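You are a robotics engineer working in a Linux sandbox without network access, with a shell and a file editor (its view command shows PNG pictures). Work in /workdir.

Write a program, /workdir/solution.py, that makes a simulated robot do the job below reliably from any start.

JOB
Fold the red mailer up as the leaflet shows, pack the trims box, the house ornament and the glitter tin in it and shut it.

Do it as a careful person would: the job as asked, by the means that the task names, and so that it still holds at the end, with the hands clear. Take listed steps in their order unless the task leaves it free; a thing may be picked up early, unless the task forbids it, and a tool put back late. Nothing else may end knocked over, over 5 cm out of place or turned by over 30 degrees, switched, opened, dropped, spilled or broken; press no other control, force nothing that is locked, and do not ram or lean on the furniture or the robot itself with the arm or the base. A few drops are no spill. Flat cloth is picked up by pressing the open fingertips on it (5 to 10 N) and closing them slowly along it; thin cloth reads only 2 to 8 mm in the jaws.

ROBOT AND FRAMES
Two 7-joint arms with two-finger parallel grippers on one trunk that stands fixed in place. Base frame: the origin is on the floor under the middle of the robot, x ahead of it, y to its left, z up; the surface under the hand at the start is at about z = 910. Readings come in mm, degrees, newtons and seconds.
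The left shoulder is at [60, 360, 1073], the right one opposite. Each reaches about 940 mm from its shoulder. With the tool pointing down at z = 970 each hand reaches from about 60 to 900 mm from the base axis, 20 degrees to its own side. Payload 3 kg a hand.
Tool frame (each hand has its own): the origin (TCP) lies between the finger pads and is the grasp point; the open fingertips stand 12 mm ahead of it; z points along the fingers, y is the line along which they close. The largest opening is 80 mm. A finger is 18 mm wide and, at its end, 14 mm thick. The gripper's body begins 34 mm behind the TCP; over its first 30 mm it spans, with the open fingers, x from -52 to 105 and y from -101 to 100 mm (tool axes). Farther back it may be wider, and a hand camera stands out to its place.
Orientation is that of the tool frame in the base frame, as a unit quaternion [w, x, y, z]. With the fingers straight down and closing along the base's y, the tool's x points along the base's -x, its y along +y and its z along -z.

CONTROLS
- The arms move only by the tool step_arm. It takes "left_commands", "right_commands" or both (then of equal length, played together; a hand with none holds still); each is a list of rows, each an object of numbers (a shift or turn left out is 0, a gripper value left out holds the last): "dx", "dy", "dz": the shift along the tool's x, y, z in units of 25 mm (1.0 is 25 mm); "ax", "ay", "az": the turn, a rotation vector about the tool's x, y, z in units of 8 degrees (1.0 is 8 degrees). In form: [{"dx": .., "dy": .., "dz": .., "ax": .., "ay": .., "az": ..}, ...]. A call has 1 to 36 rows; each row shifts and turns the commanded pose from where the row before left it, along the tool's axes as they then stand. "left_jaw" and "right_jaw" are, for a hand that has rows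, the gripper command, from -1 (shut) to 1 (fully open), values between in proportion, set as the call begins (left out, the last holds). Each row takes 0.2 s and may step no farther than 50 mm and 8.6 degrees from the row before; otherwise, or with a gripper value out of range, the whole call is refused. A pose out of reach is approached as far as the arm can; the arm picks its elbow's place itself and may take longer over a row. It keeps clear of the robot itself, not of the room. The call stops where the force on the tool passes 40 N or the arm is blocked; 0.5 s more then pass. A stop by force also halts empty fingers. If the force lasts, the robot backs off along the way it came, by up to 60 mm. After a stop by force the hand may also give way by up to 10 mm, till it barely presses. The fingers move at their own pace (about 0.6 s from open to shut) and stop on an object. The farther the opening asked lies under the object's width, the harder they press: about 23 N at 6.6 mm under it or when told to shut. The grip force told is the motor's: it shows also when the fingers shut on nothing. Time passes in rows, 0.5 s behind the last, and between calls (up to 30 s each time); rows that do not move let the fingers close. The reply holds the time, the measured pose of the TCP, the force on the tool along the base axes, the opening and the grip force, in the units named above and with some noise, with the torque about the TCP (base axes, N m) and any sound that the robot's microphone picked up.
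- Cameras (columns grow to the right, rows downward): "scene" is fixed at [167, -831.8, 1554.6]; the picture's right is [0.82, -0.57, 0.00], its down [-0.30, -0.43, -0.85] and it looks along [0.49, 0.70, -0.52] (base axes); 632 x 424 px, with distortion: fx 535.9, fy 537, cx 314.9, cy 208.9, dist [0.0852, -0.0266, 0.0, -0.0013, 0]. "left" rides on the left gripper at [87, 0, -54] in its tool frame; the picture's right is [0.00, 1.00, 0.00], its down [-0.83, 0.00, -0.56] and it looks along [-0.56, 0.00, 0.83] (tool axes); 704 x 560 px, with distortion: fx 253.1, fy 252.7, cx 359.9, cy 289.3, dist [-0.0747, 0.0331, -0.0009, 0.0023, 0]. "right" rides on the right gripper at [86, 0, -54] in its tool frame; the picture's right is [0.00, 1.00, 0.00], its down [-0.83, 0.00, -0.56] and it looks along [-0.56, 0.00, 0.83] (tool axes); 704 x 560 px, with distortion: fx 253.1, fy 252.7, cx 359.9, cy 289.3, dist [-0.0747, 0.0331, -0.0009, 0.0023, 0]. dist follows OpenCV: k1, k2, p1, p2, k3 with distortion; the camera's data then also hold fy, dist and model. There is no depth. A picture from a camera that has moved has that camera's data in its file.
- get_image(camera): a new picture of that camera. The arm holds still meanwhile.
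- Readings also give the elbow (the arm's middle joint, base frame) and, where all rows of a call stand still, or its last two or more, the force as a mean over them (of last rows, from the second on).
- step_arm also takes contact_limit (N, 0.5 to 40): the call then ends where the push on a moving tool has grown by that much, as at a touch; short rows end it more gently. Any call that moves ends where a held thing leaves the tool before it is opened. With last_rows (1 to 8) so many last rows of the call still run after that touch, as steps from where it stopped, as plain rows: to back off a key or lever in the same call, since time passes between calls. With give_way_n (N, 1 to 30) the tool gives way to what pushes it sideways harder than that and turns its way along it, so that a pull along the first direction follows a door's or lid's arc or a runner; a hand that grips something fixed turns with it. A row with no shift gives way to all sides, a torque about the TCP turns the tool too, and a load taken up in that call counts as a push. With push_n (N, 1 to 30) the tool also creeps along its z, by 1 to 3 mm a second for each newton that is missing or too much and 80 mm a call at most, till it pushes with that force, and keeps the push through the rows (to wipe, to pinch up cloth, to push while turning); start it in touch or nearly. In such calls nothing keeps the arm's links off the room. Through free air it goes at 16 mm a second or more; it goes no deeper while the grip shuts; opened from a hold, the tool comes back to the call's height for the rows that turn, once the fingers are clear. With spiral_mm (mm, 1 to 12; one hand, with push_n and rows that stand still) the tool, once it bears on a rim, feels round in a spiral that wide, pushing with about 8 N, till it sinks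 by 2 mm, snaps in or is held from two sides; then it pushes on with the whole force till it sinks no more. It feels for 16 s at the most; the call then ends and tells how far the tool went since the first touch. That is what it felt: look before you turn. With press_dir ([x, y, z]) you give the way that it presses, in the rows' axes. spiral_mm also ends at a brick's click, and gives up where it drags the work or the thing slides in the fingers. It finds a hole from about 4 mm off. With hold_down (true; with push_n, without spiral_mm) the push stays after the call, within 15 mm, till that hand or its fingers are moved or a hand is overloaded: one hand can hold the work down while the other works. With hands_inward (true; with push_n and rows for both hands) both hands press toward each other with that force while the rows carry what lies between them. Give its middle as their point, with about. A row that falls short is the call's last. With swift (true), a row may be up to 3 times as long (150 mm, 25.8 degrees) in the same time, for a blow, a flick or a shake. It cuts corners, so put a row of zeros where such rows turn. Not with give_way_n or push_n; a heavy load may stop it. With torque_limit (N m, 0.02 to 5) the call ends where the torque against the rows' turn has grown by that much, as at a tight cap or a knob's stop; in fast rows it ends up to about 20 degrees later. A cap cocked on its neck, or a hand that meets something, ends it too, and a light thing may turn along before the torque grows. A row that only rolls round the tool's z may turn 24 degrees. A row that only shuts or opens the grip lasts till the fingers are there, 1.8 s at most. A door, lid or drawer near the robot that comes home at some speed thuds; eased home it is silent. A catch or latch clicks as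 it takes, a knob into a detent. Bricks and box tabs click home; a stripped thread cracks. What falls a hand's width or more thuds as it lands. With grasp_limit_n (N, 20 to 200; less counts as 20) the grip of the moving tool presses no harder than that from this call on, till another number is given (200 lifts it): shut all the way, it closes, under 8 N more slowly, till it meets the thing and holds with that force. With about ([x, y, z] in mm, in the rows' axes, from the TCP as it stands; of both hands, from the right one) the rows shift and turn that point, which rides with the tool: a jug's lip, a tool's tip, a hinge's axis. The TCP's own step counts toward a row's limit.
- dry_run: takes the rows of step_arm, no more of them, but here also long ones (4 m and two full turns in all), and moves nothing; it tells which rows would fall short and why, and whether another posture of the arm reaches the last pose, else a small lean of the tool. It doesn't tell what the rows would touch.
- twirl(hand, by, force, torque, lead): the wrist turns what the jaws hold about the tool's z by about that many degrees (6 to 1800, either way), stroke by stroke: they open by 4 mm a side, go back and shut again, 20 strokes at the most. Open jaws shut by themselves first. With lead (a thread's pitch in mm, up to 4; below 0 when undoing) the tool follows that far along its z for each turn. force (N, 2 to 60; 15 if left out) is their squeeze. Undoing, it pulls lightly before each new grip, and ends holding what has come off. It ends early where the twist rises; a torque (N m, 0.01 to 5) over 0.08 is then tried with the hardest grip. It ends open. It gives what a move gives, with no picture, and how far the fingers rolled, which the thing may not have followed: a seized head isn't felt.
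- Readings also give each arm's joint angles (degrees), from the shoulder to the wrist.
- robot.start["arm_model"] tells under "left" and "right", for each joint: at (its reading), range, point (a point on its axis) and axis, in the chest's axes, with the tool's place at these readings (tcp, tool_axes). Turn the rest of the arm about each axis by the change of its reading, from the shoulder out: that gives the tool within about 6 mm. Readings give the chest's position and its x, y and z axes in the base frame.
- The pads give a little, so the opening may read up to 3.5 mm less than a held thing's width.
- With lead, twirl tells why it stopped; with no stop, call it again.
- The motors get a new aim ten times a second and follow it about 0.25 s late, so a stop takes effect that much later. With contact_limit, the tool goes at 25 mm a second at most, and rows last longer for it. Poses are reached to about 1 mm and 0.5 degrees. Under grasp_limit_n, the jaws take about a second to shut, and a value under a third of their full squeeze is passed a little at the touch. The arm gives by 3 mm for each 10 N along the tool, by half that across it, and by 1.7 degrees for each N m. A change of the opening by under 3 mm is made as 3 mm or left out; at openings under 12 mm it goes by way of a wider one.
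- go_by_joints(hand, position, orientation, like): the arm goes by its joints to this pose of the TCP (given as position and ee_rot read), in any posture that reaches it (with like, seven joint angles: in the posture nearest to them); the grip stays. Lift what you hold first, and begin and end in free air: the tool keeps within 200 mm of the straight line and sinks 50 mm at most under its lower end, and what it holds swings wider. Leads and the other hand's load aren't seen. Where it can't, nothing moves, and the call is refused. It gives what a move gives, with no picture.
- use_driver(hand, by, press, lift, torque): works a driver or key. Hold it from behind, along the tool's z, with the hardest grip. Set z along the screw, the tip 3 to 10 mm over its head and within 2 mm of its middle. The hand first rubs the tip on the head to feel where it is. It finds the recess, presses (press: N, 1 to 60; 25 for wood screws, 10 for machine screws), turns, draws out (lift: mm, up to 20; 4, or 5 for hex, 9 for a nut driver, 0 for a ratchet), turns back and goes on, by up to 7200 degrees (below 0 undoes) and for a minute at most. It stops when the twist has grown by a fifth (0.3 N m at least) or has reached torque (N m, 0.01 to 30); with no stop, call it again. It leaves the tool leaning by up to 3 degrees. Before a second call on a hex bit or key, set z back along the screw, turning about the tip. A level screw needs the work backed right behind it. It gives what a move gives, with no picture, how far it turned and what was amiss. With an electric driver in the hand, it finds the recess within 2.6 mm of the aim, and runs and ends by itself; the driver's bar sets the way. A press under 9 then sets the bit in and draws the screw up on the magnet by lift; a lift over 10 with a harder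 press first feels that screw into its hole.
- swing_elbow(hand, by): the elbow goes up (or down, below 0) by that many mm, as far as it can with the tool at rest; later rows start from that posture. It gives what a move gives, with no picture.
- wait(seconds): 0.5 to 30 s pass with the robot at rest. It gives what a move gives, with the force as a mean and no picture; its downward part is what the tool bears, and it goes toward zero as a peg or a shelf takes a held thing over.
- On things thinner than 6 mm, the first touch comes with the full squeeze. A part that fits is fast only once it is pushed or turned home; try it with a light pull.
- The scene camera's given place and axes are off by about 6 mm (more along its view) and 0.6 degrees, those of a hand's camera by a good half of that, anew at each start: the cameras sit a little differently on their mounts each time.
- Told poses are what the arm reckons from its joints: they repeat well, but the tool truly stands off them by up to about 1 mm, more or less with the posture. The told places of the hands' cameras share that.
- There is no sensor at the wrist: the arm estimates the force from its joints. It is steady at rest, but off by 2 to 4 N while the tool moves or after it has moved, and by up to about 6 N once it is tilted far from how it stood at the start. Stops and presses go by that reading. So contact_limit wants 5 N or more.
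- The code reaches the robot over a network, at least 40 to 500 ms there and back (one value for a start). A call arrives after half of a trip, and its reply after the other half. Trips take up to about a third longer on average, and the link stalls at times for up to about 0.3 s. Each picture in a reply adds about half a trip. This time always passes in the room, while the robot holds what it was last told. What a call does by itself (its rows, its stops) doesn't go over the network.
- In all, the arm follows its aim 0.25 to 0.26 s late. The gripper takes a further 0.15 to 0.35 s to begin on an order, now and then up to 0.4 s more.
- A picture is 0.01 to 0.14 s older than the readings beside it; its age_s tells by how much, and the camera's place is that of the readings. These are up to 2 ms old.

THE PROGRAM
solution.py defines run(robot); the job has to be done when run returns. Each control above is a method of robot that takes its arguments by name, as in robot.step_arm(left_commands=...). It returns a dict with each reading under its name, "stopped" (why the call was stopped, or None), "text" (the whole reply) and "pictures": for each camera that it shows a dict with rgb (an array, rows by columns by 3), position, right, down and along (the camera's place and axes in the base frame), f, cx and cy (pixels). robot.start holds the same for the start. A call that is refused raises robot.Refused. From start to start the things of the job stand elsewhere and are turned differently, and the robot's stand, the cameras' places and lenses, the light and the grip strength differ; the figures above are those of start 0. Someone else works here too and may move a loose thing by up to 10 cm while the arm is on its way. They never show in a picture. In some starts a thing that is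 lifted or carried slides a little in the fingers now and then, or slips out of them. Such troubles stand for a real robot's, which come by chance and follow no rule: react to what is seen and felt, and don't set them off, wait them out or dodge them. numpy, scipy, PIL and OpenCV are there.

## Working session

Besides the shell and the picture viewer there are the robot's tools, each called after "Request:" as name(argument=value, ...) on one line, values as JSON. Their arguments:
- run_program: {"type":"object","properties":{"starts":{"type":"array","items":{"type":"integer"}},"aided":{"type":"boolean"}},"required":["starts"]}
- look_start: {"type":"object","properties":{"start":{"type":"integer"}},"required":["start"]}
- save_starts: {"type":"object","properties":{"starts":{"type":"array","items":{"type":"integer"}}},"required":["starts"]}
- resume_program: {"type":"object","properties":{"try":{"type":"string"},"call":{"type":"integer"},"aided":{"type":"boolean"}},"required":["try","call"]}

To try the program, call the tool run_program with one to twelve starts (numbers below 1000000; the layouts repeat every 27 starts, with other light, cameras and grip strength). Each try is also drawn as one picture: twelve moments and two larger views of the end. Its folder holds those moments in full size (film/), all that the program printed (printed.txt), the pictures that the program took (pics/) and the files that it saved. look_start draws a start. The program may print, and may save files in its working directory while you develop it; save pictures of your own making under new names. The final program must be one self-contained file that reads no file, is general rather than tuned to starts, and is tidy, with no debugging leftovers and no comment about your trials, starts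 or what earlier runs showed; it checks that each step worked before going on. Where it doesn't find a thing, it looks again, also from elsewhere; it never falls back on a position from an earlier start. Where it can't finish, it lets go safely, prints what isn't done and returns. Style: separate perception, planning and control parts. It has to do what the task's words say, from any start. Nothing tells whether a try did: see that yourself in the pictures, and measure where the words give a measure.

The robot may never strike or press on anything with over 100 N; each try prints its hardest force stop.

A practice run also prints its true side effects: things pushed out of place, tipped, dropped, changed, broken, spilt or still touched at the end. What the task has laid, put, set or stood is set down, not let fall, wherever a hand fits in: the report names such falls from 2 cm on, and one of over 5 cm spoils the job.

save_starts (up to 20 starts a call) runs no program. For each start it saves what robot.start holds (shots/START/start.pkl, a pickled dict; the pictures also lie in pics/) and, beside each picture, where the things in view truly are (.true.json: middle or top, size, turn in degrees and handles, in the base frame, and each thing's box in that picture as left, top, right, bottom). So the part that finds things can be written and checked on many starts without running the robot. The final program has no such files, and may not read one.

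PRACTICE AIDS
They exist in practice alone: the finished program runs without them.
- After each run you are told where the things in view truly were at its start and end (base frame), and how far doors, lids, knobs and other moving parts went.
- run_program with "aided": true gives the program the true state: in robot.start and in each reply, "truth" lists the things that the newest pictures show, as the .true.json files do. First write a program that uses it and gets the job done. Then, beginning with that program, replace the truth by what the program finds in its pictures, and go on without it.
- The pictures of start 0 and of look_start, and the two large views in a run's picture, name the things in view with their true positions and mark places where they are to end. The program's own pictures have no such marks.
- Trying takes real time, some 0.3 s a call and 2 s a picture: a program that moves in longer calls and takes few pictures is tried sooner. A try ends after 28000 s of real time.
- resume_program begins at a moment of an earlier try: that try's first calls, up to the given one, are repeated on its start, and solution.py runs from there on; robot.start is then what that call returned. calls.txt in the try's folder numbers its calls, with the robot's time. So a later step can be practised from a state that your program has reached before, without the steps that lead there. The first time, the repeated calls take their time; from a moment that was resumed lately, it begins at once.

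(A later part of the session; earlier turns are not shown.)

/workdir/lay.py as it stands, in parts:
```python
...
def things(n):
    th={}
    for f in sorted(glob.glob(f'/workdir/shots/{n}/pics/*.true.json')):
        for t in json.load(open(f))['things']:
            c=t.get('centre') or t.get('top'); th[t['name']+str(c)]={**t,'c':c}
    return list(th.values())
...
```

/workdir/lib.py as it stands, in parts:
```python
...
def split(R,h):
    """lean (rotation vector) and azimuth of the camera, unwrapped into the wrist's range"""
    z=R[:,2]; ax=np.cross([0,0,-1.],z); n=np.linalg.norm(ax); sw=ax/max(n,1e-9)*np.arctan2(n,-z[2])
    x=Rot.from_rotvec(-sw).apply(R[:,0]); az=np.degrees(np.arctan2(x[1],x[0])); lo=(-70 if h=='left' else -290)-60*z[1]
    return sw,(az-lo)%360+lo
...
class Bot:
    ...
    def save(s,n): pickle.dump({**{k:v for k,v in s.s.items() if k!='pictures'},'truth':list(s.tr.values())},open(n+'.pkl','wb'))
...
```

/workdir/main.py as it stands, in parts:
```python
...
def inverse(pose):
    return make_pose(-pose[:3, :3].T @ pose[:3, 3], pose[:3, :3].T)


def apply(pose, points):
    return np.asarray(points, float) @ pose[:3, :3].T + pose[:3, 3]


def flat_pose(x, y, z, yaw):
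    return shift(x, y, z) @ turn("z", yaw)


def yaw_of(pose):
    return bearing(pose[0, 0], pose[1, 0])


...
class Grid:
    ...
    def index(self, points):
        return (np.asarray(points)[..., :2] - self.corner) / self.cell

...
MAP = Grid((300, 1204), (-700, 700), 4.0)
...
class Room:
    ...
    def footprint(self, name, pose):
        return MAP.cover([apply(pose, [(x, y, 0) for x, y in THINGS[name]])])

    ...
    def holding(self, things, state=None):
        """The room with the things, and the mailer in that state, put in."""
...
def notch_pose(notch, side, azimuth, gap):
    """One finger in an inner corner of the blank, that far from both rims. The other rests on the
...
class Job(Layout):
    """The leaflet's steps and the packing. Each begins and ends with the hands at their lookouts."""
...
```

```bash
cd /workdir; for s in 3 16 24 6; do echo "-- $s"; sed -n '/== 7 /,/== 8 \|TROUBLE/p' runs/096_start$s/log.txt | grep -aE 'lock_side|press_wall|heard|TROUBLE' | sed -E 's/ \| \[.*//; s/lock_side>|roll_second_side>//; s/ t=[0-9]+//; s/ (rwt|riw|l|bw|fw)=[-0-9]+//g' | cut -c1-110 | head -32; done
```

```text
-- 3
  .#357 lock_side:1953 l p[557 188 958] F[ 0 -1  3] w50.0 liw=47 lwt=99
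  .#358 lock_side:1955 l p[556 176 958] F[ 2 -1  0] w38.4 liw=43 lwt=97
  .#359 lock_side:1955 l p[557 181 958] F[2 0 0] w26.7 liw=56 lwt=98
  .#360 lock_side:1956 l p[556 188 957] F[ 1 -3  3] w20.4 liw=67 lwt=95
  .#361 lock_side:1958 l p[557 189 958] F[ 1 -4  5] w16.8 liw=85 lwt=81
  .#362 lock_side:1961 l p[557 189 958] F[ 2 -1  1] w21.8 liw=99 lwt=79
  .#363 lock_side:1958 l p[556 189 958] F[1 0 1] w9.4 liw=100 lwt=80
  #363 lock_side:1958  heard: click, click
  .#364 lock_side:1964 l p[557 190 952] F[2 1 2] w14.5 liw=98 lwt=80
  .#365 lock_side:1965 l p[557 190 952] F[3 2 2] w9.2 liw=98 lwt=81
  .#366 press_wall:1983 l p[557 189 952] F[-2  4 18] w9.2 liw=98 lwt=81
  .#367 press_wall:1983 l p[557 189 950] F[-4  4 27] w9.2 liw=96 lwt=83
  .#368 press_wall:1983 l p[558 189 950] F[-4  4 29] w9.2 liw=96 lwt=84
  .#369 press_wall:1983 l p[558 189 950] F[-5  4 31] w9.4 liw=95 lwt=85
  .#370 press_wall:1983 l p[558 189 950] F[-5  4 31] w9.4 liw=94 lwt=86
  .#371 press_wall:1983 l p[558 189 950] F[-4  4 31] w9.4 liw=93 lwt=87
  .#372 press_wall:1983 l p[558 189 950] F[-4  4 30] w9.4 liw=92
  .#373 press_wall:1987 l p[556 190 950] F[2 0 0] w9.4 liw=92
  .#374 lock_side:1964 l p[556 190 952] F[ 1  0 -1] w14.5 
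  .#375 lock_side:1965 l p[557 189 952] F[2 0 0] w9.4 liw=92
  .#376 press_wall:1983 l p[557 189 951] F[-4  2 16] w9.4 liw=92
  .#377 press_wall:1983 l p[557 189 950] F[-4  3 26] w9.4 liw=92
  .#378 press_wall:1983 l p[558 188 949] F[-5  3 29] w9.4 
  .#379 press_wall:1983 l p[558 188 949] F[-6  4 32] w9.4 
  .#380 press_wall:1983 l p[558 188 949] F[-6  4 31] w9.4 
  .#381 press_wall:1983 l p[558 188 949] F[-5  4 31] w9.4 
  .#382 press_wall:1983 l p[558 188 949] F[-5  3 31] w9.4 
  .#383 press_wall:1987 l p[557 189 950] F[2 0 0] w9.4 
  .#384 lock_side:1964 l p[557 189 952] F[ 1  1 -1] w13.4 
  .#385 lock_side:1965 l p[557 189 952] F[ 1  1 -1] w9.4 
  .#386 press_wall:1983 l p[557 189 951] F[-4  3 16] w9.4 
  .#387 press_wall:1983 l p[557 189 949] F[-4  3 22] w9.4 
-- 16
  .#358 lock_side:1953 l p[511 147 957] F[ 0 -2  3] w50.2 liw=47 lwt=99
  .#359 lock_side:1955 l p[510 136 958] F[ 0 -1  2] w36.0 liw=44 lwt=99
  .#360 lock_side:1955 l p[510 140 958] F[ 0 -1  4] w28.4 liw=52 lwt=98
  .#361 lock_side:1956 l p[510 148 956] F[0 0 5] w20.7 liw=65 lwt=96
  .#362 lock_side:1958 l p[510 148 956] F[ 1 -2  6] w17.9 liw=79 lwt=86
  .#363 lock_side:1961 l p[511 148 957] F[0 0 1] w23.3 liw=94 lwt=76
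  .#364 lock_side:1958 l p[511 148 958] F[0 1 4] w10.7 liw=106 lwt=69
  .#365 lock_side:1961 l p[511 148 957] F[0 0 2] w15.6 liw=107 lwt=69
  .#366 lock_side:1958 l p[511 149 957] F[0 0 2] w10.0 liw=108 lwt=69
  .#367 lock_side:1964 l p[511 150 951] F[-1  0  4] w13.9 liw=109 lwt=69
  .#368 lock_side:1965 l p[511 150 951] F[0 0 2] w9.4 liw=107 lwt=72
  .#369 press_wall:1983 l p[511 149 950] F[-5  2 17] w9.5 liw=99 lwt=80
  #369 press_wall:1983  heard: click, click
  .#370 press_wall:1987 l p[510 149 950] F[-1  0  3] w9.5 liw=99 lwt=80
  .#371 lock_side:1972 l p[511 149 951] F[0 0 2] w15.5 liw=98 lwt=80
  .#372 press_wall:1983 l p[511 148 949] F[-1 -1 15] w15.5 liw=94 lwt=85
  .#373 press_wall:1983 l p[511 148 949] F[-6  1 27] w15.5 
  .#374 press_wall:1987 l p[511 149 950] F[0 0 2] w15.5 
  .#375 let_go:1514 l p[511 149 950] F[0 0 2] w29.6 
  .#376 let_go:1515 l p[ 501  148 1009] F[ 1 -1  1] w29.6 
-- 24
  .#433 lock_side:1953 l p[567 286 958] F[0 2 4] w49.9 liw=46 lwt=99
  .#434 lock_side:1955 l p[567 274 959] F[-1  1  3] w38.2 liw=41 lwt=98
  .#435 lock_side:1955 l p[567 280 959] F[0 1 1] w26.5 liw=54 lwt=99
  .#436 lock_side:1956 l p[568 285 958] F[0 0 6] w20.3 liw=64 lwt=97
  .#437 lock_side:1958 l p[568 287 958] F[0 0 6] w17.4 liw=80 lwt=85
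  .#438 lock_side:1961 l p[567 287 959] F[-1  1  0] w22.1 liw=75 lwt=84
  .#439 lock_side:1958 l p[568 287 959] F[-1  3  4] w13.8 liw=96 lwt=74
  .#440 lock_side:1961 l p[568 287 958] F[0 2 0] w19.0 liw=83 lwt=81
  .#441 lock_side:1958 l p[568 287 959] F[-1  3  3] w9.9 liw=108 lwt=69
  .#442 lock_side:1964 l p[568 288 952] F[0 1 2] w14.0 liw=108 lwt=69
  .#443 lock_side:1965 l p[568 288 952] F[0 1 2] w10.1 liw=109 lwt=69
  .#444 lock_side:1964 l p[568 288 952] F[0 1 1] w14.3 liw=101 lwt=72
  .#445 lock_side:1965 l p[568 288 952] F[0 1 1] w9.4 liw=109 lwt=70
  .#446 press_wall:1983 l p[568 288 950] F[-3  1 13] w9.6 liw=96 lwt=83
  #446 press_wall:1983  heard: click, click
  .#447 press_wall:1987 l p[568 288 951] F[0 0 0] w9.6 liw=96 lwt=83
  .#448 lock_side:1972 l p[568 288 952] F[-1  1  0] w15.6 liw=96 lwt=83
  .#449 press_wall:1983 l p[568 288 950] F[-2 -1 12] w15.6 liw=94 lwt=86
  .#450 press_wall:1983 l p[568 288 949] F[-5  0 22] w15.6 
  .#451 press_wall:1983 l p[568 287 949] F[-5  0 30] w15.6 
  .#452 press_wall:1987 l p[568 288 951] F[0 1 0] w15.6 
  .#453 let_go:1514 l p[568 288 951] F[0 1 0] w29.4 
  .#454 let_go:1515 l p[ 558  288 1009] F[-3  1  2] w29.4 
-- 6
  .#403 lock_side:1953 l p[556 234 958] F[-2 -1  1] w50.0 lwt=99 liw=50
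  .#404 lock_side:1955 l p[556 222 958] F[0 1 0] w38.4 liw=42 lwt=98
  .#405 lock_side:1955 l p[556 228 958] F[ 0  0 -1] w26.3 liw=55 lwt=98
  .#406 lock_side:1956 l p[556 234 957] F[-1 -2  2] w20.4 liw=65 lwt=96
  .#407 lock_side:1958 l p[557 235 958] F[-2 -3  5] w17.1 liw=82 lwt=83
  .#408 lock_side:1961 l p[557 235 958] F[-1  0 -1] w21.6 liw=107 lwt=69
  .#409 lock_side:1958 l p[557 235 958] F[-1  0 -1] w10.0 liw=108 lwt=69
  .#410 lock_side:1964 l p[556 236 951] F[ 0  0 -2] w14.0 liw=109 lwt=69
  .#411 lock_side:1965 l p[556 236 951] F[ 0  0 -2] w9.3 liw=109 lwt=70
  .#412 press_wall:1983 l p[556 236 950] F[-5  2 13] w9.5 liw=97 lwt=82
  #412 press_wall:1983  heard: click, click
  .#413 press_wall:1987 l p[556 236 950] F[-1  1 -1] w9.5 liw=97 lwt=82
  .#414 lock_side:1972 l p[557 236 951] F[-1  1 -2] w15.5 liw=96 lwt=82
  .#415 press_wall:1983 l p[557 235 950] F[-2  1 10] w15.5 liw=95 lwt=85
  .#416 press_wall:1983 l p[557 234 949] F[-7  1 24] w15.5 
  .#417 press_wall:1983 l p[557 234 949] F[-10   2  31] w15.5 
  .#418 press_wall:1987 l p[557 236 950] F[-1  1 -2] w15.5 
  .#419 let_go:1514 l p[557 236 950] F[-1  1 -1] w29.5 
  .#420 let_go:1515 l p[ 547  235 1010] F[ 0  1 -2] w29.5 
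```

```bash
cd /workdir && sed -n '/== 12 /,$p' runs/096_start24/log.txt | sed -E 's/ \| \[.*//; s/ (rwt|riw|rlw|llw)=[-0-9]+//g' | grep -vE 'retire' | cut -c1-150 | head -75
```

```text
== 12 fold the tuck flap call 688 t=1081
  .#690 t=1085 crease_tuck>approach:1469 r p[ 486 -140 1094] F[1 1 1] w49.9 
  .#692 t=1088 crease_tuck>approach:1471 r p[ 621   98 1176] F[ 1 -1 -1] w49.9 
  .#694 t=1094 hold_left_wall>approach:1469 l p[ 491  341 1097] F[-1 -1  0] w69.7 
  .#696 t=1096 hold_left_wall>approach:1471 l p[ 574  206 1012] F[1 1 2] w69.7 
 #697 check hold_left_wall>check_place:1494 0.85 [ 1.3 -2.2  0.1]
  .#698 t=1097 hold_down>press:1377 l p[574 207 994] F[ 0 -1  3] w69.7 
  .#699 t=1099 hold_down>press:1380 l p[575 206 991] F[ 0 -2 22] w69.7 
  .#700 t=1100 hold_down>press:1382 l p[575 206 991] F[ 0 -2 22] w69.7 
  .#701 t=1102 fold_tuck>crease_tuck:2067 r p[ 634   98 1128] F[0 0 2] w49.9 
  .#702 t=1104 fold_tuck>crease_tuck:2068 r p[ 621   99 1126] F[ 1  1 -1] w2.6 tf=13
  .#703 t=1105 crease_tuck>shut_on_card:1501 r p[ 621   99 1126] F[ 1  1 -1] w2.6 tf=13
  .#705 t=1110 fold_tuck>crease_tuck:2070 r p[ 605  100 1083] F[ 1 -4  1] w2.6 tf=98 l=-5 bw=86
  .#707 t=1112 fold_tuck>crease_tuck:2072 r p[ 595   99 1110] F[ 2 -2 -2] w2.6 tf=53
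  .#708 t=1114 crease_tuck>let_go:1514 r p[ 595  100 1111] F[ 3 -1 -2] w29.6 tf=49
  .#709 t=1115 crease_tuck>let_go:1515 r p[ 559  100 1137] F[ 4 -1 -1] w29.6 tf=49
  .#710 t=1117 leave_left_wall>ease_off:1389 l p[ 574  207 1000] F[0 0 0] w69.7 tf=49
  .#712 t=1118 crease_tuck>leave_left_wall:2059 l p[ 575  277 1030] F[ 0  0 -1] w69.7 tf=49
 #719 crease_tuck>look 0.90 [574 100 -90] err [-0.2 -0.4 -0.3] t=49+1 rt=88+1
== 13 shut the lid call 719 t=1133
  .#721 t=1139 lower_lid>approach:1469 r p[ 487 -140 1095] F[ 0  1 -1] w0.0 tf=49
  .#723 t=1142 lower_lid>approach:1471 r p[ 617  116 1141] F[ 1 -1 -1] w0.0 tf=49
  .#725 t=1148 hold_left_wall>approach:1469 l p[ 490  340 1096] F[-1  0  2] w69.7 tf=49
  .#727 t=1150 hold_left_wall>approach:1471 l p[ 574  205 1012] F[-1  1  0] w69.7 tf=49
 #728 check hold_left_wall>check_place:1494 0.87 [ 1.2 -1.8  0.2]
  .#729 t=1152 hold_down>press:1377 l p[574 207 994] F[-2  1  1] w69.7 tf=49
  .#730 t=1153 hold_down>press:1380 l p[576 206 991] F[-2  1 21] w69.7 tf=49
  .#731 t=1155 hold_down>press:1382 l p[575 206 991] F[-1  1 21] w69.7 tf=49
  .#733 t=1163 shut_lid>lower_lid:2088 r p[ 524  115 1017] F[3 0 2] w0.0 tf=115 l=51
  .#734 t=1166 shut_lid>lower_lid:2088 r p[518 114 991] F[ 2 -4  2] w0.0 tf=113 l=58
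  .#735 t=1170 shut_lid>lower_lid:2089 r p[505 114 992] F[ 1 -1 -1] w0.0 tf=101 l=55
  .#736 t=1171 shut_lid>lower_lid:2091 r p[ 459  114 1006] F[ 4 -2 -3] w0.0 tf=66 l=29
  .#737 t=1173 leave_left_wall>ease_off:1389 l p[574 207 999] F[-2  1  0] w69.7 tf=66 l=29
  .#739 t=1174 lower_lid>leave_left_wall:2059 l p[ 575  277 1029] F[1 0 1] w69.7 tf=66 l=29
  .#741 MOVED red mailer [574 100 911 -90] -> [620  95 911 -90   0] since 739
  .#741 MOVED trims box [577 154 922  88] -> [622 150 922  88   0] since 739
  .#741 MOVED house ornament [575  46 922 -89] -> [620  41 922 -89   0] since 739
  .#741 MOVED glitter tin [571 100 922  74] -> [616  95 922  74   0] since 739
  .#741 t=1178 shut_lid>lower_lid:2093 r p[ 565   99 1045] F[ 2 -1  2] w0.0 tf=76 l=49
  .#743 t=1186 shut_lid>lower_lid:2094 r p[546  99 991] F[1 0 2] w0.0 tf=85 l=61
  .#745 t=1189 shut_lid>lower_lid:2095 r p[ 547   99 1081] F[ 1  2 -4] w0.0 tf=66 l=36
 #751 lower_lid>look 0.80 [628  95 -90] err [-1.4  0.3 -0.5] l=36-1 t=66+1 rt=88+1
== TROUBLE #751 the lid stands at 36 degrees
 #757 fold_tuck>look 0.86 [628  96 -90] err [-0.8  0.6 -0.5] l=36-1 t=66+1 rt=88+1
  .#759 t=1216 crease_tuck>approach:1469 r p[ 541 -144 1094] F[ 3 -1 -1] w50.2 tf=66
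  .#761 t=1219 crease_tuck>approach:1471 r p[ 532   95 1044] F[ 4 -4 -3] w50.2 tf=66 l=36
  .#763 t=1226 hold_left_wall>approach:1469 l p[ 545  336 1096] F[0 1 1] w69.7 tf=66 l=36
  .#765 t=1228 hold_left_wall>approach:1471 l p[ 629  202 1012] F[1 0 0] w69.7 tf=66 l=36
 #766 check hold_left_wall>check_place:1494 0.86 [ 1.8 -2.5  0.4]
  .#767 t=1229 hold_down>press:1377 l p[629 202 995] F[1 1 0] w69.7 tf=66 l=36
  .#768 t=1231 hold_down>press:1380 l p[630 202 991] F[ 1 -1 21] w69.7 tf=66 l=36
  .#769 t=1232 hold_down>press:1382 l p[631 201 991] F[ 0 -1 23] w69.7 tf=66 l=36
  .#770 t=1234 fold_tuck>crease_tuck:2067 r p[ 581   96 1056] F[ 2 -4 -4] w50.2 tf=66 l=36
  .#771 t=1236 fold_tuck>crease_tuck:2068 r p[ 582   96 1055] F[ 6 -1 -2] w2.6 tf=64 l=35
  .#772 t=1237 crease_tuck>shut_on_card:1501 r p[ 581   96 1055] F[ 6 -1 -2] w2.6 tf=65 l=35
  .#774 MOVED red mailer [628  95 912 -91] -> [669  92 919 -74   6] since 772
  .#774 MOVED trims box [629 151 922  88] -> [655 146 928 105   6] since 772
  .#774 MOVED house ornament [626  41 922 -89] -> [683  41 932 -73   6] since 772
  .#774 MOVED glitter tin [621  96 922  74] -> [663  91 930  91   6] since 772
  .#774 t=1242 fold_tuck>crease_tuck:2070 r p[ 655   94 1082] F[-13 -11   1] w2.6 tf=68 l=25
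  .#776 MOVED house ornament [683  41 932 -73] -> [672  38 928 -77   2] since 774
  .#776 t=1244 fold_tuck>crease_tuck:2072 r p[ 651   95 1106] F[  7   1 -11] w4.7 tf=33 lwt=94 liw=85 l=16
  .#777 t=1247 crease_tuck>let_go:1514 r p[ 651   95 1106] F[ 2 -1 -1] w29.6 tf=45 lwt=94 liw=85 l=18
  .#778 t=1249 crease_tuck>let_go:1515 r p[ 615   96 1137] F[ 2  0 -1] w29.6 lwt=94 liw=85 tf=52 l=28
  .#779 t=1251 leave_left_wall>ease_off:1389 l p[629 202 997] F[ 0 -1  2] w69.7 lwt=94 liw=85 tf=52 l=28
  .#781 t=1252 crease_tuck>leave_left_wall:2059 l p[ 630  273 1027] F[ 0 -1  1] w69.7 tf=52 lwt=94 liw=85 l=28
 #787 crease_tuck>look 0.82 [656  94 -80] err [-0.9 -0.   0. ] l=28-2 t=52+71 rt=88+1 lt=94-5 li=85+4
== TROUBLE #787 the lid stands at 26 degrees
 #794 fold_tuck>look 0.86 [657  94 -80] err [-0.5 -0.4  0.1] l=28-3 t=52+72 rt=88+1 lt=94-5 li=85+4
  #795 DRY approach>_in_reach:1426 right hand would fall short: row 12, 13, 14, 15, 16, 17, 18, 19, 20, 21, 22, 23 (row 12: joint 2, 5 at its end (1 i
== TROUBLE #795 a move of the right hand is out of reach
  .#796 t=1275 go_back:1407 r p[ 576  -83 1146] F[ 3 -2  0] w29.6 tf=52 lwt=94 liw=85 l=28
 #798 fold_tuck>look 0.85 [657  94 -80] err [-0.4 -0.4  0.1] l=28-3 t=52+72 rt=88+1 lt=94-5 li=85+4
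  #799 DRY approach>_in_reach:1426 right hand would fall short: row 12, 13, 14, 15, 16, 17, 18, 19, 20, 21, 22, 23 (row 12: joint 2, 5 at its end (1 i
== TROUBLE #799 a move of the right hand is out of reach
```

```bash
cd /workdir && cat runs/09[46]_start*/log.txt | grep -a ' check ' | sed -E 's/:[0-9]+//; s/[][]/ /g' | awk '{k=$3; s[k]=s[k]" "$4; m=sqrt($5*$5+$6*$6); if(m>M[k]&&m<20)M[k]=m} END{for(k in s)print k, M[k], s[k]}' | cut -c1-400; sed -n '/== 3 /,/TROUBLE/p' runs/096_start22/log.txt | sed -E 's/ \| \[.*//' | cut -c1-170 | tail -22
```

```text
hold_left_wall>check_place 3.08058  0.89 0.76 0.85 0.87 0.86
hold_front>check_place 3.81838  0.91 0.88 0.85 0.90 0.92 0.85 0.73 0.70 0.91 0.92 0.90 0.75 0.90 0.84 0.61 0.60 0.74 0.90 0.90 0.86 0.80 0.87 0.88 0.68 0.59 0.51 0.64 0.92 0.81 0.86 0.81 0.88 0.61 0.61 0.61 0.80 0.65 0.80 0.72 0.90 0.86 0.83 0.86 0.94 0.56 0.58 0.68 0.94 0.90 0.89 0.90 0.86 0.92 0.90 0.66 0.66 0.58 0.66 0.92 0.85 0.82 0.92 0.91 0.69 0.62 0.54 0.51 0.53 0.54 0.48 0.50 0.90 0.86 0.8
lower_lid>check_place 2.87924  0.85 0.91 0.88 0.85
lift_front_wall>check_place 1.11803  0.90 0.87 0.77 0.86 0.77 0.90 0.75 0.89 0.87
pack>check_place 2.74591  0.60 0.61 0.67 0.67 0.74 0.68 0.77 0.74 0.67 0.56 0.53 0.49 0.80 0.63 0.73 0.52 0.44 0.47 0.57 0.81 0.82
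slide>check_place 1.9105  0.91 0.87 0.86 0.77 0.84 0.88 0.91 0.87 0.91 0.84 0.83 0.90 0.78 0.81 0.85 0.89
  .#138 t=199 hold_front>shut_on_card:1501 r p[488  29 945] F[ 0 -2 -2] w2.7 fw=80 rfe=-9 lfe=-9 lbe=14
  .#140 MOVED red mailer [548  59 912 -90] -> [ 547   39 1008  -90   28] since 138
  .#140 t=201 crease_back_wall>lift_by_wing:1847 r p[ 485   -7 1033] F[ 1 -1 -4] w2.7 fw=65 rfe=-9 lbe=14 row=5 lfe=-9 rwt=2
  .#142 t=203 crease_back_wall>lift_by_wing:1848 l p[ 710  154 1028] F[0 1 0] w80.0 fw=65 lbe=14 rfe=-9 row=5 lfe=-9 rwt=2
  .#144 MOVED red mailer [ 548   39 1007  -90] -> [543  59 938 -90  29] since 142
  .#144 t=207 crease_back_wall>lift_by_wing:1849 r p[483  28 944] F[-1 -1  3] w2.7 l p[ 678  172 1059] F[ 4 -1 -1] w80.0 fw=99 llw=2 rfe=-9 lbe=14 lfe=-9
  .#145 t=209 lift_by_wing>shut_on_card:1501 l p[ 677  172 1059] F[ 0 -1  0] w2.7 llw=9 fw=106 rfe=-9 lbe=14 l=3 bw=2 lfe=-9
  .#146 t=210 lift_by_wing>let_go:1514 r p[483  28 944] F[-2 -1  2] w50.0 llw=9 fw=83 rfe=-7 lbe=14 l=3 bw=2 lfe=-8
  .#148 t=212 lift_by_wing>let_go:1515 r p[ 460   28 1009] F[ 2  0 -3] w50.0 llw=8 fw=82 lbe=14 l=3 rfe=-6 bw=3 lfe=-8
  .#150 t=216 crease_back_wall>lift_by_wing:1854 r p[536  29 957] F[ 0 -1  7] w59.9 llw=9 fw=80 bw=7 lbe=14 rfe=-6
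  .#152 MOVED red mailer [541  58 942 -90] -> [548  58 915 -89   3] since 150
  .#152 t=219 crease_back_wall>lift_by_wing:1855 r p[544  29 928] F[-2 -2  3] w59.7 l p[ 672  173 1022] F[5 3 1] w2.7 llw=9 fw=80 bw=47 lbe=14 rfe=-6 l=5 lfe=-6
  .#153 t=220 hold_down>press:1377 r p[544  28 929] F[-1 -1  0] w59.9 llw=8 fw=80 bw=45 lbe=14 rfe=-6 l=6 lfe=-6
  .#154 t=222 hold_down>press:1380 r p[547  29 926] F[-1 -4 25] w59.7 llw=9 fw=80 bw=53 lbe=14 rfe=-6 l=2 lfe=-6
  .#155 t=223 hold_down>press:1382 r p[547  29 926] F[ 0 -1 25] w59.7 llw=9 fw=80 bw=53 lbe=14 rfe=-6 l=1 lfe=-6
  .#157 t=226 raise_back_wall>crease_back_wall:1813 l p[ 671  170 1019] F[-2 -2 -1] w2.7 llw=9 fw=80 bw=54 lbe=14 rfe=-6 lfe=-6
  .#159 t=234 crease_back_wall>ease_off:1389 r p[ 545   28 1012] F[-1  0 -3] w59.9 llw=9 lbe=14 fw=80 bw=46 l=4 rfe=-6
  .#161 t=237 raise_back_wall>crease_back_wall:1815 r p[ 548 -141  978] F[-1  0 -1] w59.9 llw=9 lbe=14 rfe=-6 l=4 bw=46
  .#162 t=238 hold_down>press:1377 r p[ 548 -141  931] F[-1  2  2] w60.0 llw=8 lbe=14 rfe=-6 l=4 bw=47
  .#163 t=239 hold_down>press:1380 r p[ 548 -141  927] F[-3  0  2] w59.9 llw=8 row=-1 lbe=14 rfe=-6 l=5 bw=48
  #163 hold_down>press:1380 stopped in row 3 (right hand): the force on the tool passed its limit at 40 N (the readings are from after the
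== TROUBLE #163 stopped in row 3 (right hand): the force on the tool passed its limit at 40 N (the readings are from after the stop)
```

```bash
cd /workdir && sed -n '/== 2 /,/== 3 /p' runs/096_start22/log.txt | sed -E 's/ \| \[.*//' | cut -c1-170 | tail -24; grep -a -A14 'TROUBLE #163' runs/096_start22/log.txt | sed -E 's/ \| \[.*//' | cut -c1-170; grep -ahE 'hold_down>press:13(80|61)' runs/09[46]*/log.txt | grep -a ' r p' | sed -E 's/ \| \[.*//' | awk '/w(59|60)/' | cut -c1-90 | grep -aE 'p\[ ' 
```

```text
 #92 raise_front_wall>look 0.95 [547  59 -90] err [-0.7  0.1 -0.4]
  #93 go_by_joints lift_front_wall>take_posture:1364  [-90  54 128 149 -58  44  30] [ -2 -45  16 156  43  45 -58]
  .#95 t=129 lift_front_wall>approach:1469 l p[ 464  300 1096] F[2 0 0] w80.0 
  .#97 t=131 lift_front_wall>approach:1471 l p[567 119 997] F[ 2 -1  0] w80.0 lbe=14
  .#99 t=134 lift_front_wall>approach:1469 r p[ 461 -180 1096] F[ 0  0 -1] w79.6 lbe=14
  .#101 t=136 lift_front_wall>approach:1471 r p[426 -18 930] F[ 1 -4 -1] w79.6 lbe=14
 #102 check lift_front_wall>check_place:1494 0.90 [ 0.1 -0.6 -0. ]
  .#104 t=138 hold_down>press:1377 l p[567 117 930] F[ 1 -1  0] w80.0 lbe=14
  .#105 t=140 hold_down>press:1380 l p[567 116 927] F[-7  3 25] w80.0 lbe=14
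  .#106 t=141 hold_down>press:1382 l p[567 116 927] F[ 1  0 22] w80.0 lbe=14
  .#107 t=142 raise_front_wall>lift_front_wall:1793 r p[456 -18 931] F[-2 -3 -2] w79.6 lbe=14
  .#109 t=150 raise_front_wall>lift_front_wall:1794 r p[572 -18 968] F[-3  0  4] w80.0 fw=135 rfe=-1 lfe=-1 lbe=14
  .#110 t=150 lift_front_wall>crease:1524 r p[575 -18 965] F[-4  0  8] w80.0 fw=139 rfe=-8 lfe=-8 lbe=14
  .#111 t=151 lift_front_wall>crease:1524 r p[577 -18 962] F[-4  0  9] w80.0 fw=142 rfe=-14 lfe=-14 lbe=14
  .#112 t=152 lift_front_wall>crease:1524 r p[578 -18 961] F[-5  0  9] w80.0 fw=144 rfe=-19 lfe=-19 lbe=14
  .#113 t=153 lift_front_wall>crease:1524 r p[580 -18 959] F[-5  0 11] w80.0 fw=146 rfe=-26 lfe=-26 lbe=14
  .#115 t=157 raise_front_wall>lift_front_wall:1796 r p[511 -18 980] F[0 0 0] w79.6 rfe=-9 fw=81 lbe=14 lfe=-9
  .#117 t=159 raise_front_wall>lift_front_wall:1798 r p[ 510  -77 1061] F[-2  0 -1] w79.6 lbe=14 fw=81 lfe=-9 rfe=-9
  .#119 t=166 lift_front_wall>ease_off:1389 l p[ 567  117 1005] F[0 0 0] w80.0 fw=81 lfe=-9 rfe=-9 lbe=14
  .#121 t=170 look>retire:1478 r p[ 436 -100 1146] F[ 1 -3 -3] w79.6 fw=81 lfe=-9 lbe=14 rfe=-9
  #122 go_by_joints retire>take_posture:1364  [ 12 -36  22 151  37  32 -38] [-15  18  42 108  -6  72  29]
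  .#124 t=180 look>retire:1478 l p[ 438  219 1145] F[ 1 -1 -1] w80.0 lfe=-9 rfe=-9 fw=81 lbe=14
 #126 lift_front_wall>look 0.93 [548  59 -90] err [-0.  -0.2  0.1] f=81-1
== 3 raise the back wall call 126 t=180
== TROUBLE #163 stopped in row 3 (right hand): the force on the tool passed its limit at 40 N (the readings are from after the stop)
  .#164 t=242 go_back>ease_off:1389 r p[ 548 -141  956] F[-3  1 -1] w59.9 llw=8 lbe=14 rfe=-6 l=5 bw=46
  .#165 t=243 go_back:1407 r p[ 548 -140  930] F[0 0 0] w59.9 llw=8 lbe=14 rfe=-6 l=5 bw=46
  .#166 t=245 go_back:1407 r p[ 548 -141  976] F[-2  0 -2] w59.9 llw=8 lbe=14 rfe=-6 l=5 bw=46
  .#168 t=248 go_back:1407 l p[ 670  170 1022] F[2 1 0] w2.7 llw=9 lbe=14 rfe=-6 l=6 bw=44
  .#170 MOVED red mailer [544  56 916 -89] -> [544  53 948 -83  14] since 168
  .#170 t=252 go_back:1407 l p[ 677  170 1059] F[2 0 1] w2.7 row=1 rfe=-6 lbe=14 bw=30
  .#171 t=254 go_back:1407 l p[ 677  170 1059] F[2 0 1] w2.7 row=1 rfe=-6 lbe=14 bw=30
  .#172 MOVED red mailer [544  53 948 -83] -> [553  54 924 -86  11] since 171
  .#172 t=256 go_back:1410 l p[ 677  170 1059] F[2 0 1] w80.0 rfe=-6 lbe=14 bw=30
  .#174 MOVED red mailer [553  54 924 -86] -> [551  46 914 -87   2] since 172
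  .#174 t=260 go_back:1407 l p[ 709  153 1029] F[ 2 -1 -1] w80.0 rfe=-6 lbe=14 bw=30
  .#176 MOVED red mailer [551  46 914 -87] -> [552  50 937 -84  28] since 174
  .#176 t=262 go_back:1407 l p[ 699  217 1052] F[ 0 -2  0] w80.0 rfe=-6 lbe=14 fw=80
  .#178 t=266 go_back:1407 l p[ 461  296 1096] F[ 1 -1 -1] w80.0 rfe=-6 lfe=-6 fw=80
  .#129 t=241 hold_down>press:1361 r p[ 506 -119  926] F[-3  1 24] w59.9 llw=8 row=-1 rfe=
  .#129 t=213 hold_down>press:1380 r p[ 507 -145  927] F[-5 -1 24] w60.4 llw=8 rfe=-7 l=5 
  .#163 t=239 hold_down>press:1380 r p[ 548 -141  927] F[-3  0  2] w59.9 llw=8 row=-1 lbe=
  .#110 t=182 hold_down>press:1380 r p[ 554 -104  926] F[-6 -2 25] w60.3 llw=8 riw=1 row=-
```

```bash
cd /workdir && grep -an 'lbe=' runs/096_start22/log.txt | head -2 | cut -c1-200; cat > rm.py <<'EOF'
"""rm.load(run,i) -> job ; rm.draw(job) -> map picture"""
import pickle,cv2
from main import *
np.set_printoptions(precision=1,suppress=True,linewidth=200)
def load(run,i):
    J=Job.__new__(Job); d=pickle.load(open(f'runs/{run}/job{i}.pkl','rb')); J.__dict__.update(d); return J
def draw(room,things={},state=None,pts=()):
    h=room.holding(things,state).heights; im=cv2.applyColorMap(np.uint8(np.clip(h*0.85+(h>0)*25,0,255)),cv2.COLORMAP_JET)[...,::-1].copy(); im[h==0]=0
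    for n,P in things.items(): im[room.footprint(n,P)]=255
    for p in pts:
        i=np.rint(MAP.index(p)).astype(int).clip(0,np.array(h.shape)-1); im[i[...,0],i[...,1]]=(255,0,255)
    return cv2.resize(im[::-1,::-1],None,fx=2,fy=2,interpolation=cv2.INTER_NEAREST)
EOF
python - <<'EOF'
from rm import *
from PIL import Image
import glob
J=load('096_start6',10); a=draw(J.room,J.world.things,J.world.state)
K=load('096_start15',1); b=draw(K.room,K.world.things,K.world.state)
p=sorted(glob.glob('runs/096_start6/pics/*'))
c=np.array(Image.open([x for x in p if x.endswith('png')][-3]).convert('RGB').resize((700,452)))
d=np.array(Image.open([x for x in p if x.endswith('png') and 'scene' in x][-1]).convert('RGB').resize((700,452)))
Image.fromarray(np.vstack([np.hstack([a,b]),np.hstack([c,d])])).save('view/a.png')
EOF
```

```text
42:  .#65 t=88 lay_out>slide:1751 r p[482 -77 928] F[ -5 -14  -1] w32.5 l p[594 222 930] F[ 7 14  1] w30.8 rfe=4 lbe=8 row=4 | [ 32   5   2 136   3  38  31] [  2  13  13 124  -4  46 -73]
43:  .#66 t=90 lay_out>slide:1753 r p[483 -72 985] F[ 1  0 -2] w30.2 l p[592 216 984] F[ 0 -1 -2] w29.4 lbe=14 | [ 31   0   2 133   3  46  32] [  2   8  13 122  -2  54 -74]
```

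View /workdir/view/a.png

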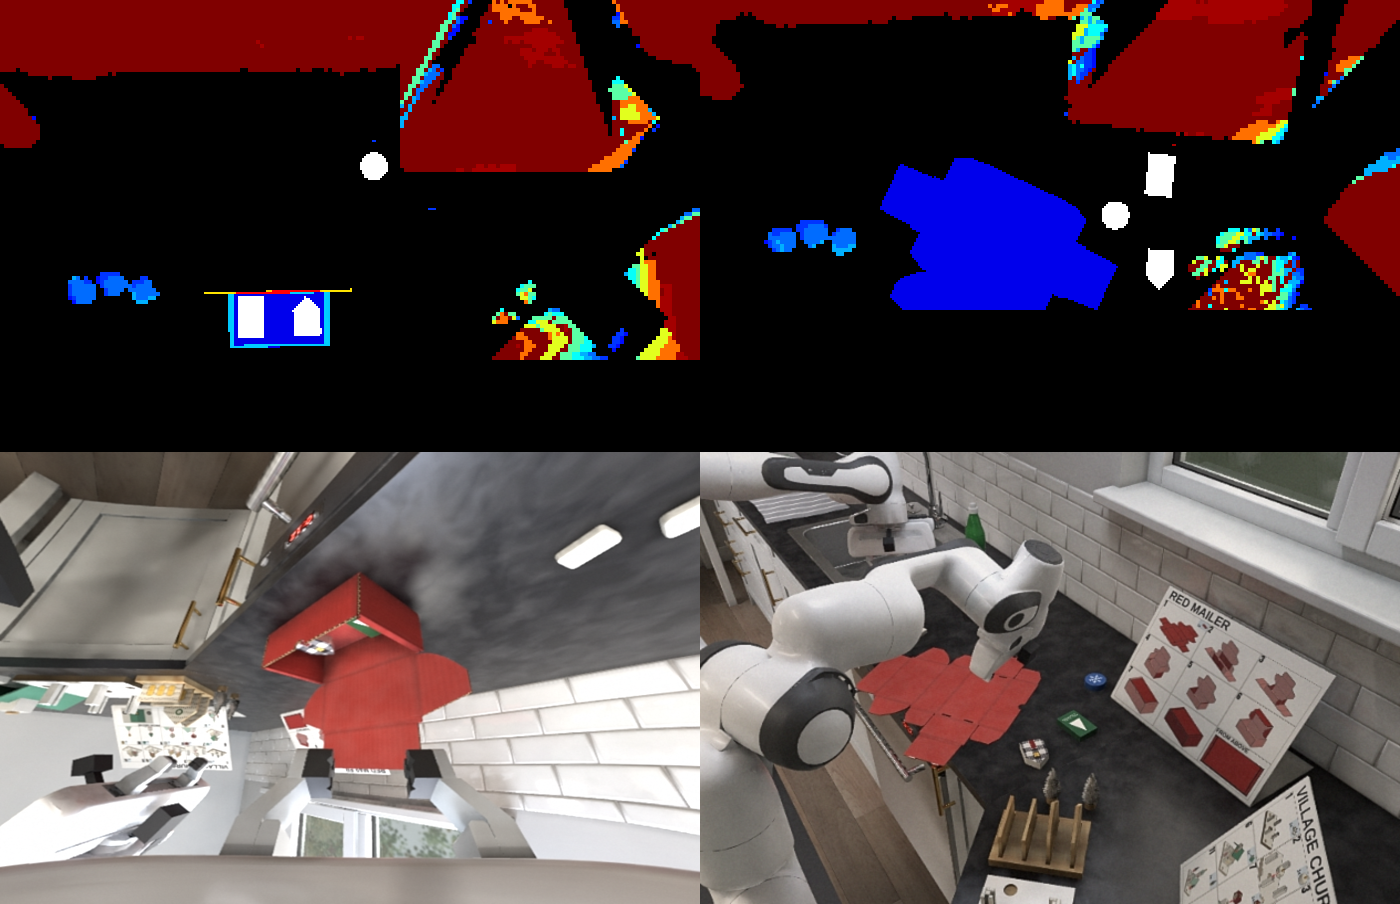

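```bash
cd /workdir && for s in 22 15 6 24; do echo "-- $s"; grep -aE 'slide|DRY' runs/096_start$s/log.txt | sed -E 's/ \| \[.*//; s/lay_out>slide://; s/ t=[0-9]+//' | grep -avE ':(1742|1746|1753) ' | cut -c1-200 | head -20; done
```

```text
-- 22
  .#39 1742 r p[488 -66 984] F[-1  1 -1] w30.2 l p[736 199 984] F[ 1 -2  1] w29.4 
 #41 check slide>check_place:1494 0.87 [0.6 0.3 0.3]
  .#42 1746 r p[488 -66 929] F[-1  0  0] w30.2 l p[736 199 930] F[ 1 -2  1] w29.4 
  .#43 1747 r p[489 -66 924] F[-1  1  1] w30.2 l p[736 198 924] F[1 0 2] w29.4 
  .#44 1748 r p[493 -62 924] F[-3 -2  0] w30.4 l p[732 194 924] F[3 2 0] w29.6 
  .#46 1749 r p[433   3 924] F[-1  0  0] w30.2 l p[772  90 926] F[-1  2  5] w29.6 
  .#47 1751 r p[432   2 930] F[-2  2 -3] w30.2 l p[774  90 930] F[0 0 2] w29.4 
  .#48 1753 r p[432   2 985] F[-1  1 -2] w30.2 l p[774  90 984] F[ 0 -1 -1] w29.4 
  .#55 1742 r p[ 679 -150  984] F[ 0 -1  1] w30.2 l p[474  89 984] F[ 1  1 -1] w29.4 
 #57 check slide>check_place:1494 0.91 [ 0.3 -0.6  0.1]
  .#58 1746 r p[ 679 -150  929] F[-1 -2  1] w30.2 l p[474  89 929] F[ 1 -1  0] w29.4 
  .#59 1747 r p[ 678 -150  924] F[ 0 -1  0] w30.2 l p[474  89 924] F[1 0 3] w29.4 
  .#60 1748 r p[ 677 -146  924] F[ 0 -3  0] w30.2 l p[476  84 924] F[1 3 2] w29.4 
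  .#62 1749 r p[511 -97 924] F[ 0 -2 -3] w30.6 l p[591 215 924] F[1 2 2] w29.6 
  .#64 1749 r p[484 -78 924] F[ -5 -21   3] w33.1 l p[594 222 925] F[ 7 17  3] w31.2 
  .#65 1751 r p[482 -77 928] F[ -5 -14  -1] w32.5 l p[594 222 930] F[ 7 14  1] w30.8 rfe=4 lbe=8 row=4
  .#66 1753 r p[483 -72 985] F[ 1  0 -2] w30.2 l p[592 216 984] F[ 0 -1 -2] w29.4 lbe=14
  .#73 1742 r p[608 -64 985] F[ 0 -2 -1] w30.2 l p[431 184 985] F[ 1 -1  0] w29.4 
 #75 check slide>check_place:1494 0.84 [ 0.8 -0.8  0.3]
  .#76 1746 r p[609 -61 929] F[-2 -2  0] w30.2 l p[431 184 929] F[2 0 1] w29.4 
-- 15
  .#39 1742 r p[702 -62 983] F[-1 -1 -1] w30.0 l p[546 267 984] F[1 2 1] w29.6 
 #41 check slide>check_place:1494 0.88 [-0.  -0.1  0.1]
  .#42 1746 r p[702 -61 930] F[0 0 0] w30.0 l p[546 267 930] F[1 0 2] w29.6 
  .#43 1747 r p[702 -61 924] F[0 0 2] w30.0 l p[546 267 925] F[1 0 3] w29.6 
  .#44 1748 r p[700 -57 924] F[ 1 -2  2] w30.0 l p[547 264 924] F[-1  3  5] w29.6 
  .#46 1749 r p[532  15 924] F[-11 -20   8] w33.5 l p[718 311 925] F[ 8 17  3] w32.4 low=-1 lfe=-1
  .#48 1749 r p[516  68 923] F[-3 -1  2] w31.6 l p[805 272 924] F[2 4 5] w30.0 low=-3 bw=-1
  .#49 1751 r p[515  68 929] F[ 0  0 -1] w30.4 l p[806 272 928] F[0 0 1] w30.0 
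  .#50 1753 r p[515  68 984] F[ 0  1 -1] w30.4 l p[806 272 983] F[0 2 2] w30.0 
-- 6
  .#57 1742 r p[534 -59 984] F[1 0 0] w30.2 l p[536 309 984] F[0 2 0] w30.5 
 #59 check slide>check_place:1494 0.85 [-0.8 -0.9 -0.1]
  .#60 1746 r p[534 -60 929] F[0 1 0] w30.2 l p[536 309 930] F[-1  0  0] w30.5 
  .#61 1747 r p[534 -60 925] F[0 0 1] w30.2 l p[536 309 925] F[0 0 0] w30.5 
  .#62 1748 r p[535 -54 924] F[ 0 -2  2] w30.2 l p[534 304 924] F[-1  5  2] w30.7 
  .#64 1749 r p[409  76 922] F[-22 -14   6] w31.0 l p[713 262 926] F[21 12  0] w32.6 lfe=-7 bw=-1
  .#66 1749 r p[417 123 924] F[-2  2  2] w30.1 l p[768 187 924] F[-2  4  6] w30.6 lfe=-3
  .#67 1751 r p[416 123 928] F[0 0 0] w30.2 l p[769 186 927] F[-1  0  0] w30.5 
  .#68 1753 r p[416 122 984] F[ 0  0 -1] w30.2 l p[769 187 983] F[ 0  1 -1] w30.5 
  .#75 1742 r p[592 -70 984] F[ 1  0 -1] w30.2 l p[474 221 984] F[ 1  0 -1] w30.5 
 #77 check slide>check_place:1494 0.89 [-0.4 -0.  -0.2]
  .#78 1746 r p[592 -70 930] F[0 0 0] w30.2 l p[475 223 929] F[-1  1  1] w30.5 
  .#79 1747 r p[592 -70 924] F[-1  0  5] w30.2 l p[474 222 924] F[1 0 3] w30.5 
  .#80 1748 r p[593 -66 925] F[-1 -4  4] w29.9 l p[474 217 924] F[-1  2  2] w30.4 
  .#82 1749 r p[484   9 925] F[-1 -2  4] w30.2 l p[590 293 924] F[-3 -2  4] w30.6 
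  .#83 1751 r p[483   8 929] F[ 0  1 -1] w30.2 l p[592 296 929] F[0 0 0] w30.5 
  .#84 1753 r p[483   8 983] F[ 1  1 -2] w30.2 l p[592 295 984] F[ 0  0 -2] w30.5 
-- 24
  .#39 1742 r p[614  29 984] F[ 0 -2  0] w29.9 l p[599 398 984] F[0 1 0] w30.4 
 #41 check slide>check_place:1494 0.83 [-1.4 -1.3  0.2]
  .#42 1746 r p[614  29 930] F[1 0 0] w29.9 l p[600 397 930] F[0 1 2] w30.4 
  .#43 1747 r p[614  29 924] F[-1 -1  2] w29.9 l p[599 397 925] F[1 1 4] w30.4 
  .#44 1748 r p[615  34 924] F[ 1 -5  0] w30.4 l p[598 393 925] F[-1  6  3] w30.4 
  .#46 1749 r p[475 144 925] F[ 2  2 -1] w29.9 l p[762 316 926] F[1 3 4] w30.2 
  .#48 1749 r p[475 144 925] F[ 1  2 -2] w29.9 l p[812 260 926] F[0 3 7] w29.9 
  .#49 1751 r p[474 143 931] F[ 1  2 -4] w29.9 l p[814 260 931] F[0 1 0] w30.4 
  .#50 1753 r p[473 143 985] F[ 2 -1 -1] w29.9 l p[814 260 985] F[-1  0  0] w30.4 
  .#57 1742 r p[703   8 984] F[ 0  0 -1] w29.9 l p[544 280 984] F[-2  0  0] w30.4 
 #59 check slide>check_place:1494 0.90 [ 0.5 -0.3  0.1]
  .#60 1746 r p[704   8 930] F[0 0 1] w29.9 l p[545 281 929] F[-1 -1  2] w30.4 
  .#61 1747 r p[704   9 924] F[ 0 -1  2] w29.9 l p[545 280 925] F[0 0 3] w30.4 
  .#62 1748 r p[704  14 924] F[ 0 -4  2] w30.4 l p[545 275 924] F[1 3 5] w30.4 
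  .#64 1749 r p[539  58 924] F[ -1 -11   4] w31.2 l p[643 353 924] F[3 9 3] w30.9 
  .#65 1749 r p[535  61 924] F[ -1 -12   5] w31.5 l p[643 353 924] F[ 4 10  2] w31.2 
  .#66 1751 r p[532  61 926] F[-2 -6 -2] w30.9 l p[644 353 929] F[0 8 0] w30.7 lbe=5
  .#67 1753 r p[534  64 984] F[ 1  0 -2] w29.9 l p[643 350 984] F[ 0  1 -1] w30.4 
  .#74 1742 r p[551  36 984] F[ 0 -1  0] w29.9 l p[629 357 984] F[-1  3  0] w30.4 
 #76 check slide>check_place:1494 0.78 [-0.5  0.1 -0.2]
```

```bash
cd /workdir && python - <<'EOF'
import re,numpy as np
from main import *
np.set_printoptions(precision=0,suppress=True)
for s in (22,15,6,24):
    M=None; print('--',s)
    for l in open(f'runs/096_start{s}/log.txt',errors='ignore'):
        if l.startswith('== 2'): break
        m=re.search(r'#(\d+) MOVED red mailer .*-> \[(.*)\]',l)
        if m: v=list(map(float,m.group(2).split())); M=flat_pose(v[0],v[1],910,v[3]); n=m.group(1); tilt=v[4]
        m=re.search(r'#(\d+) t=\d+ lay_out>slide:1749 r p\[(.*?)\] F\[(.*?)\].* l p\[(.*?)\] F\[(.*?)\]',l)
        if m and M is not None:
            g=[np.array(list(map(float,x.split()))) for x in m.groups()[1:]]
            print(m.group(1),n,'yaw',round(yaw_of(M)),tilt,apply(inverse(M),g[0]),g[1]@M[:3,:3],apply(inverse(M),g[2]),g[3]@M[:3,:3])
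for n in range(3): print([notch_pose(n,1,a,.8)[:2,3] for a in (0,90,180,270)])
EOF
```

```text
-- 22
46 46 yaw -28 0.0 [-155.  -50.   14.] [-1. -0.  0.] [104. 186.  16.] [-2.  1.  5.]
62 62 yaw -75 0.0 [131. -62.  14.] [ 2. -1. -3.] [-149.   96.   14.] [-2.  1.  2.]
64 64 yaw -81 0.0 [130. -62.  14.] [20. -8.  3.] [-149.   93.   15.] [-16.  10.   3.]
80 80 yaw -90 0.0 [131.  66.  15.] [-1. -2. -2.] [-132.  -64.   15.] [ 2. -0. -1.]
-- 15
46 46 yaw 6 0.0 [-150.  -42.   14.] [-13. -19.   8.] [ 66. 233.  15.] [10. 16.  3.]
48 46 yaw 6 0.0 [-161.   13.   13.] [-3. -1.  2.] [148. 186.  14.] [2. 4. 5.]
-- 6
64 64 yaw -25 1.0 [-129.  -64.   12.] [-14. -22.   6.] [ 68. 233.  16.] [14. 20.  0.]
66 64 yaw -25 1.0 [-141.  -19.   14.] [-3.  1.  2.] [150. 188.  14.] [-4.  3.  6.]
82 82 yaw -90 0.0 [130. -64.  15.] [ 2. -1.  4.] [-154.   42.   14.] [ 2. -3.  4.]
-- 24
46 46 yaw -26 0.0 [-132.  -85.   15.] [ 1.  3. -1.] [ 51. 195.  16.] [-0.  3.  4.]
48 48 yaw -38 0.0 [-130. -105.   15.] [-0.  2. -2.] [ 64. 194.  16.] [-2.  2.  7.]
64 64 yaw -85 0.0 [130. -64.  14.] [11. -2.  4.] [-155.   66.   14.] [-9.  4.  3.]
65 64 yaw -85 0.0 [127. -67.  14.] [12. -2.  5.] [-155.   66.   14.] [-10.   5.   2.]
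80 64 yaw -85 0.0 [149. -46.  14.] [ 1. -1.  1.] [-151.   63.   14.] [-2. -3.  5.]
[array([154., -42.]), array([131., -65.]), array([154., -42.]), array([131., -65.])]
[array([154.,  42.]), array([131.,  65.]), array([154.,  42.]), array([131.,  65.])]
[array([ 92., 207.]), array([ 69., 231.]), array([ 92., 207.]), array([ 69., 231.])]
```

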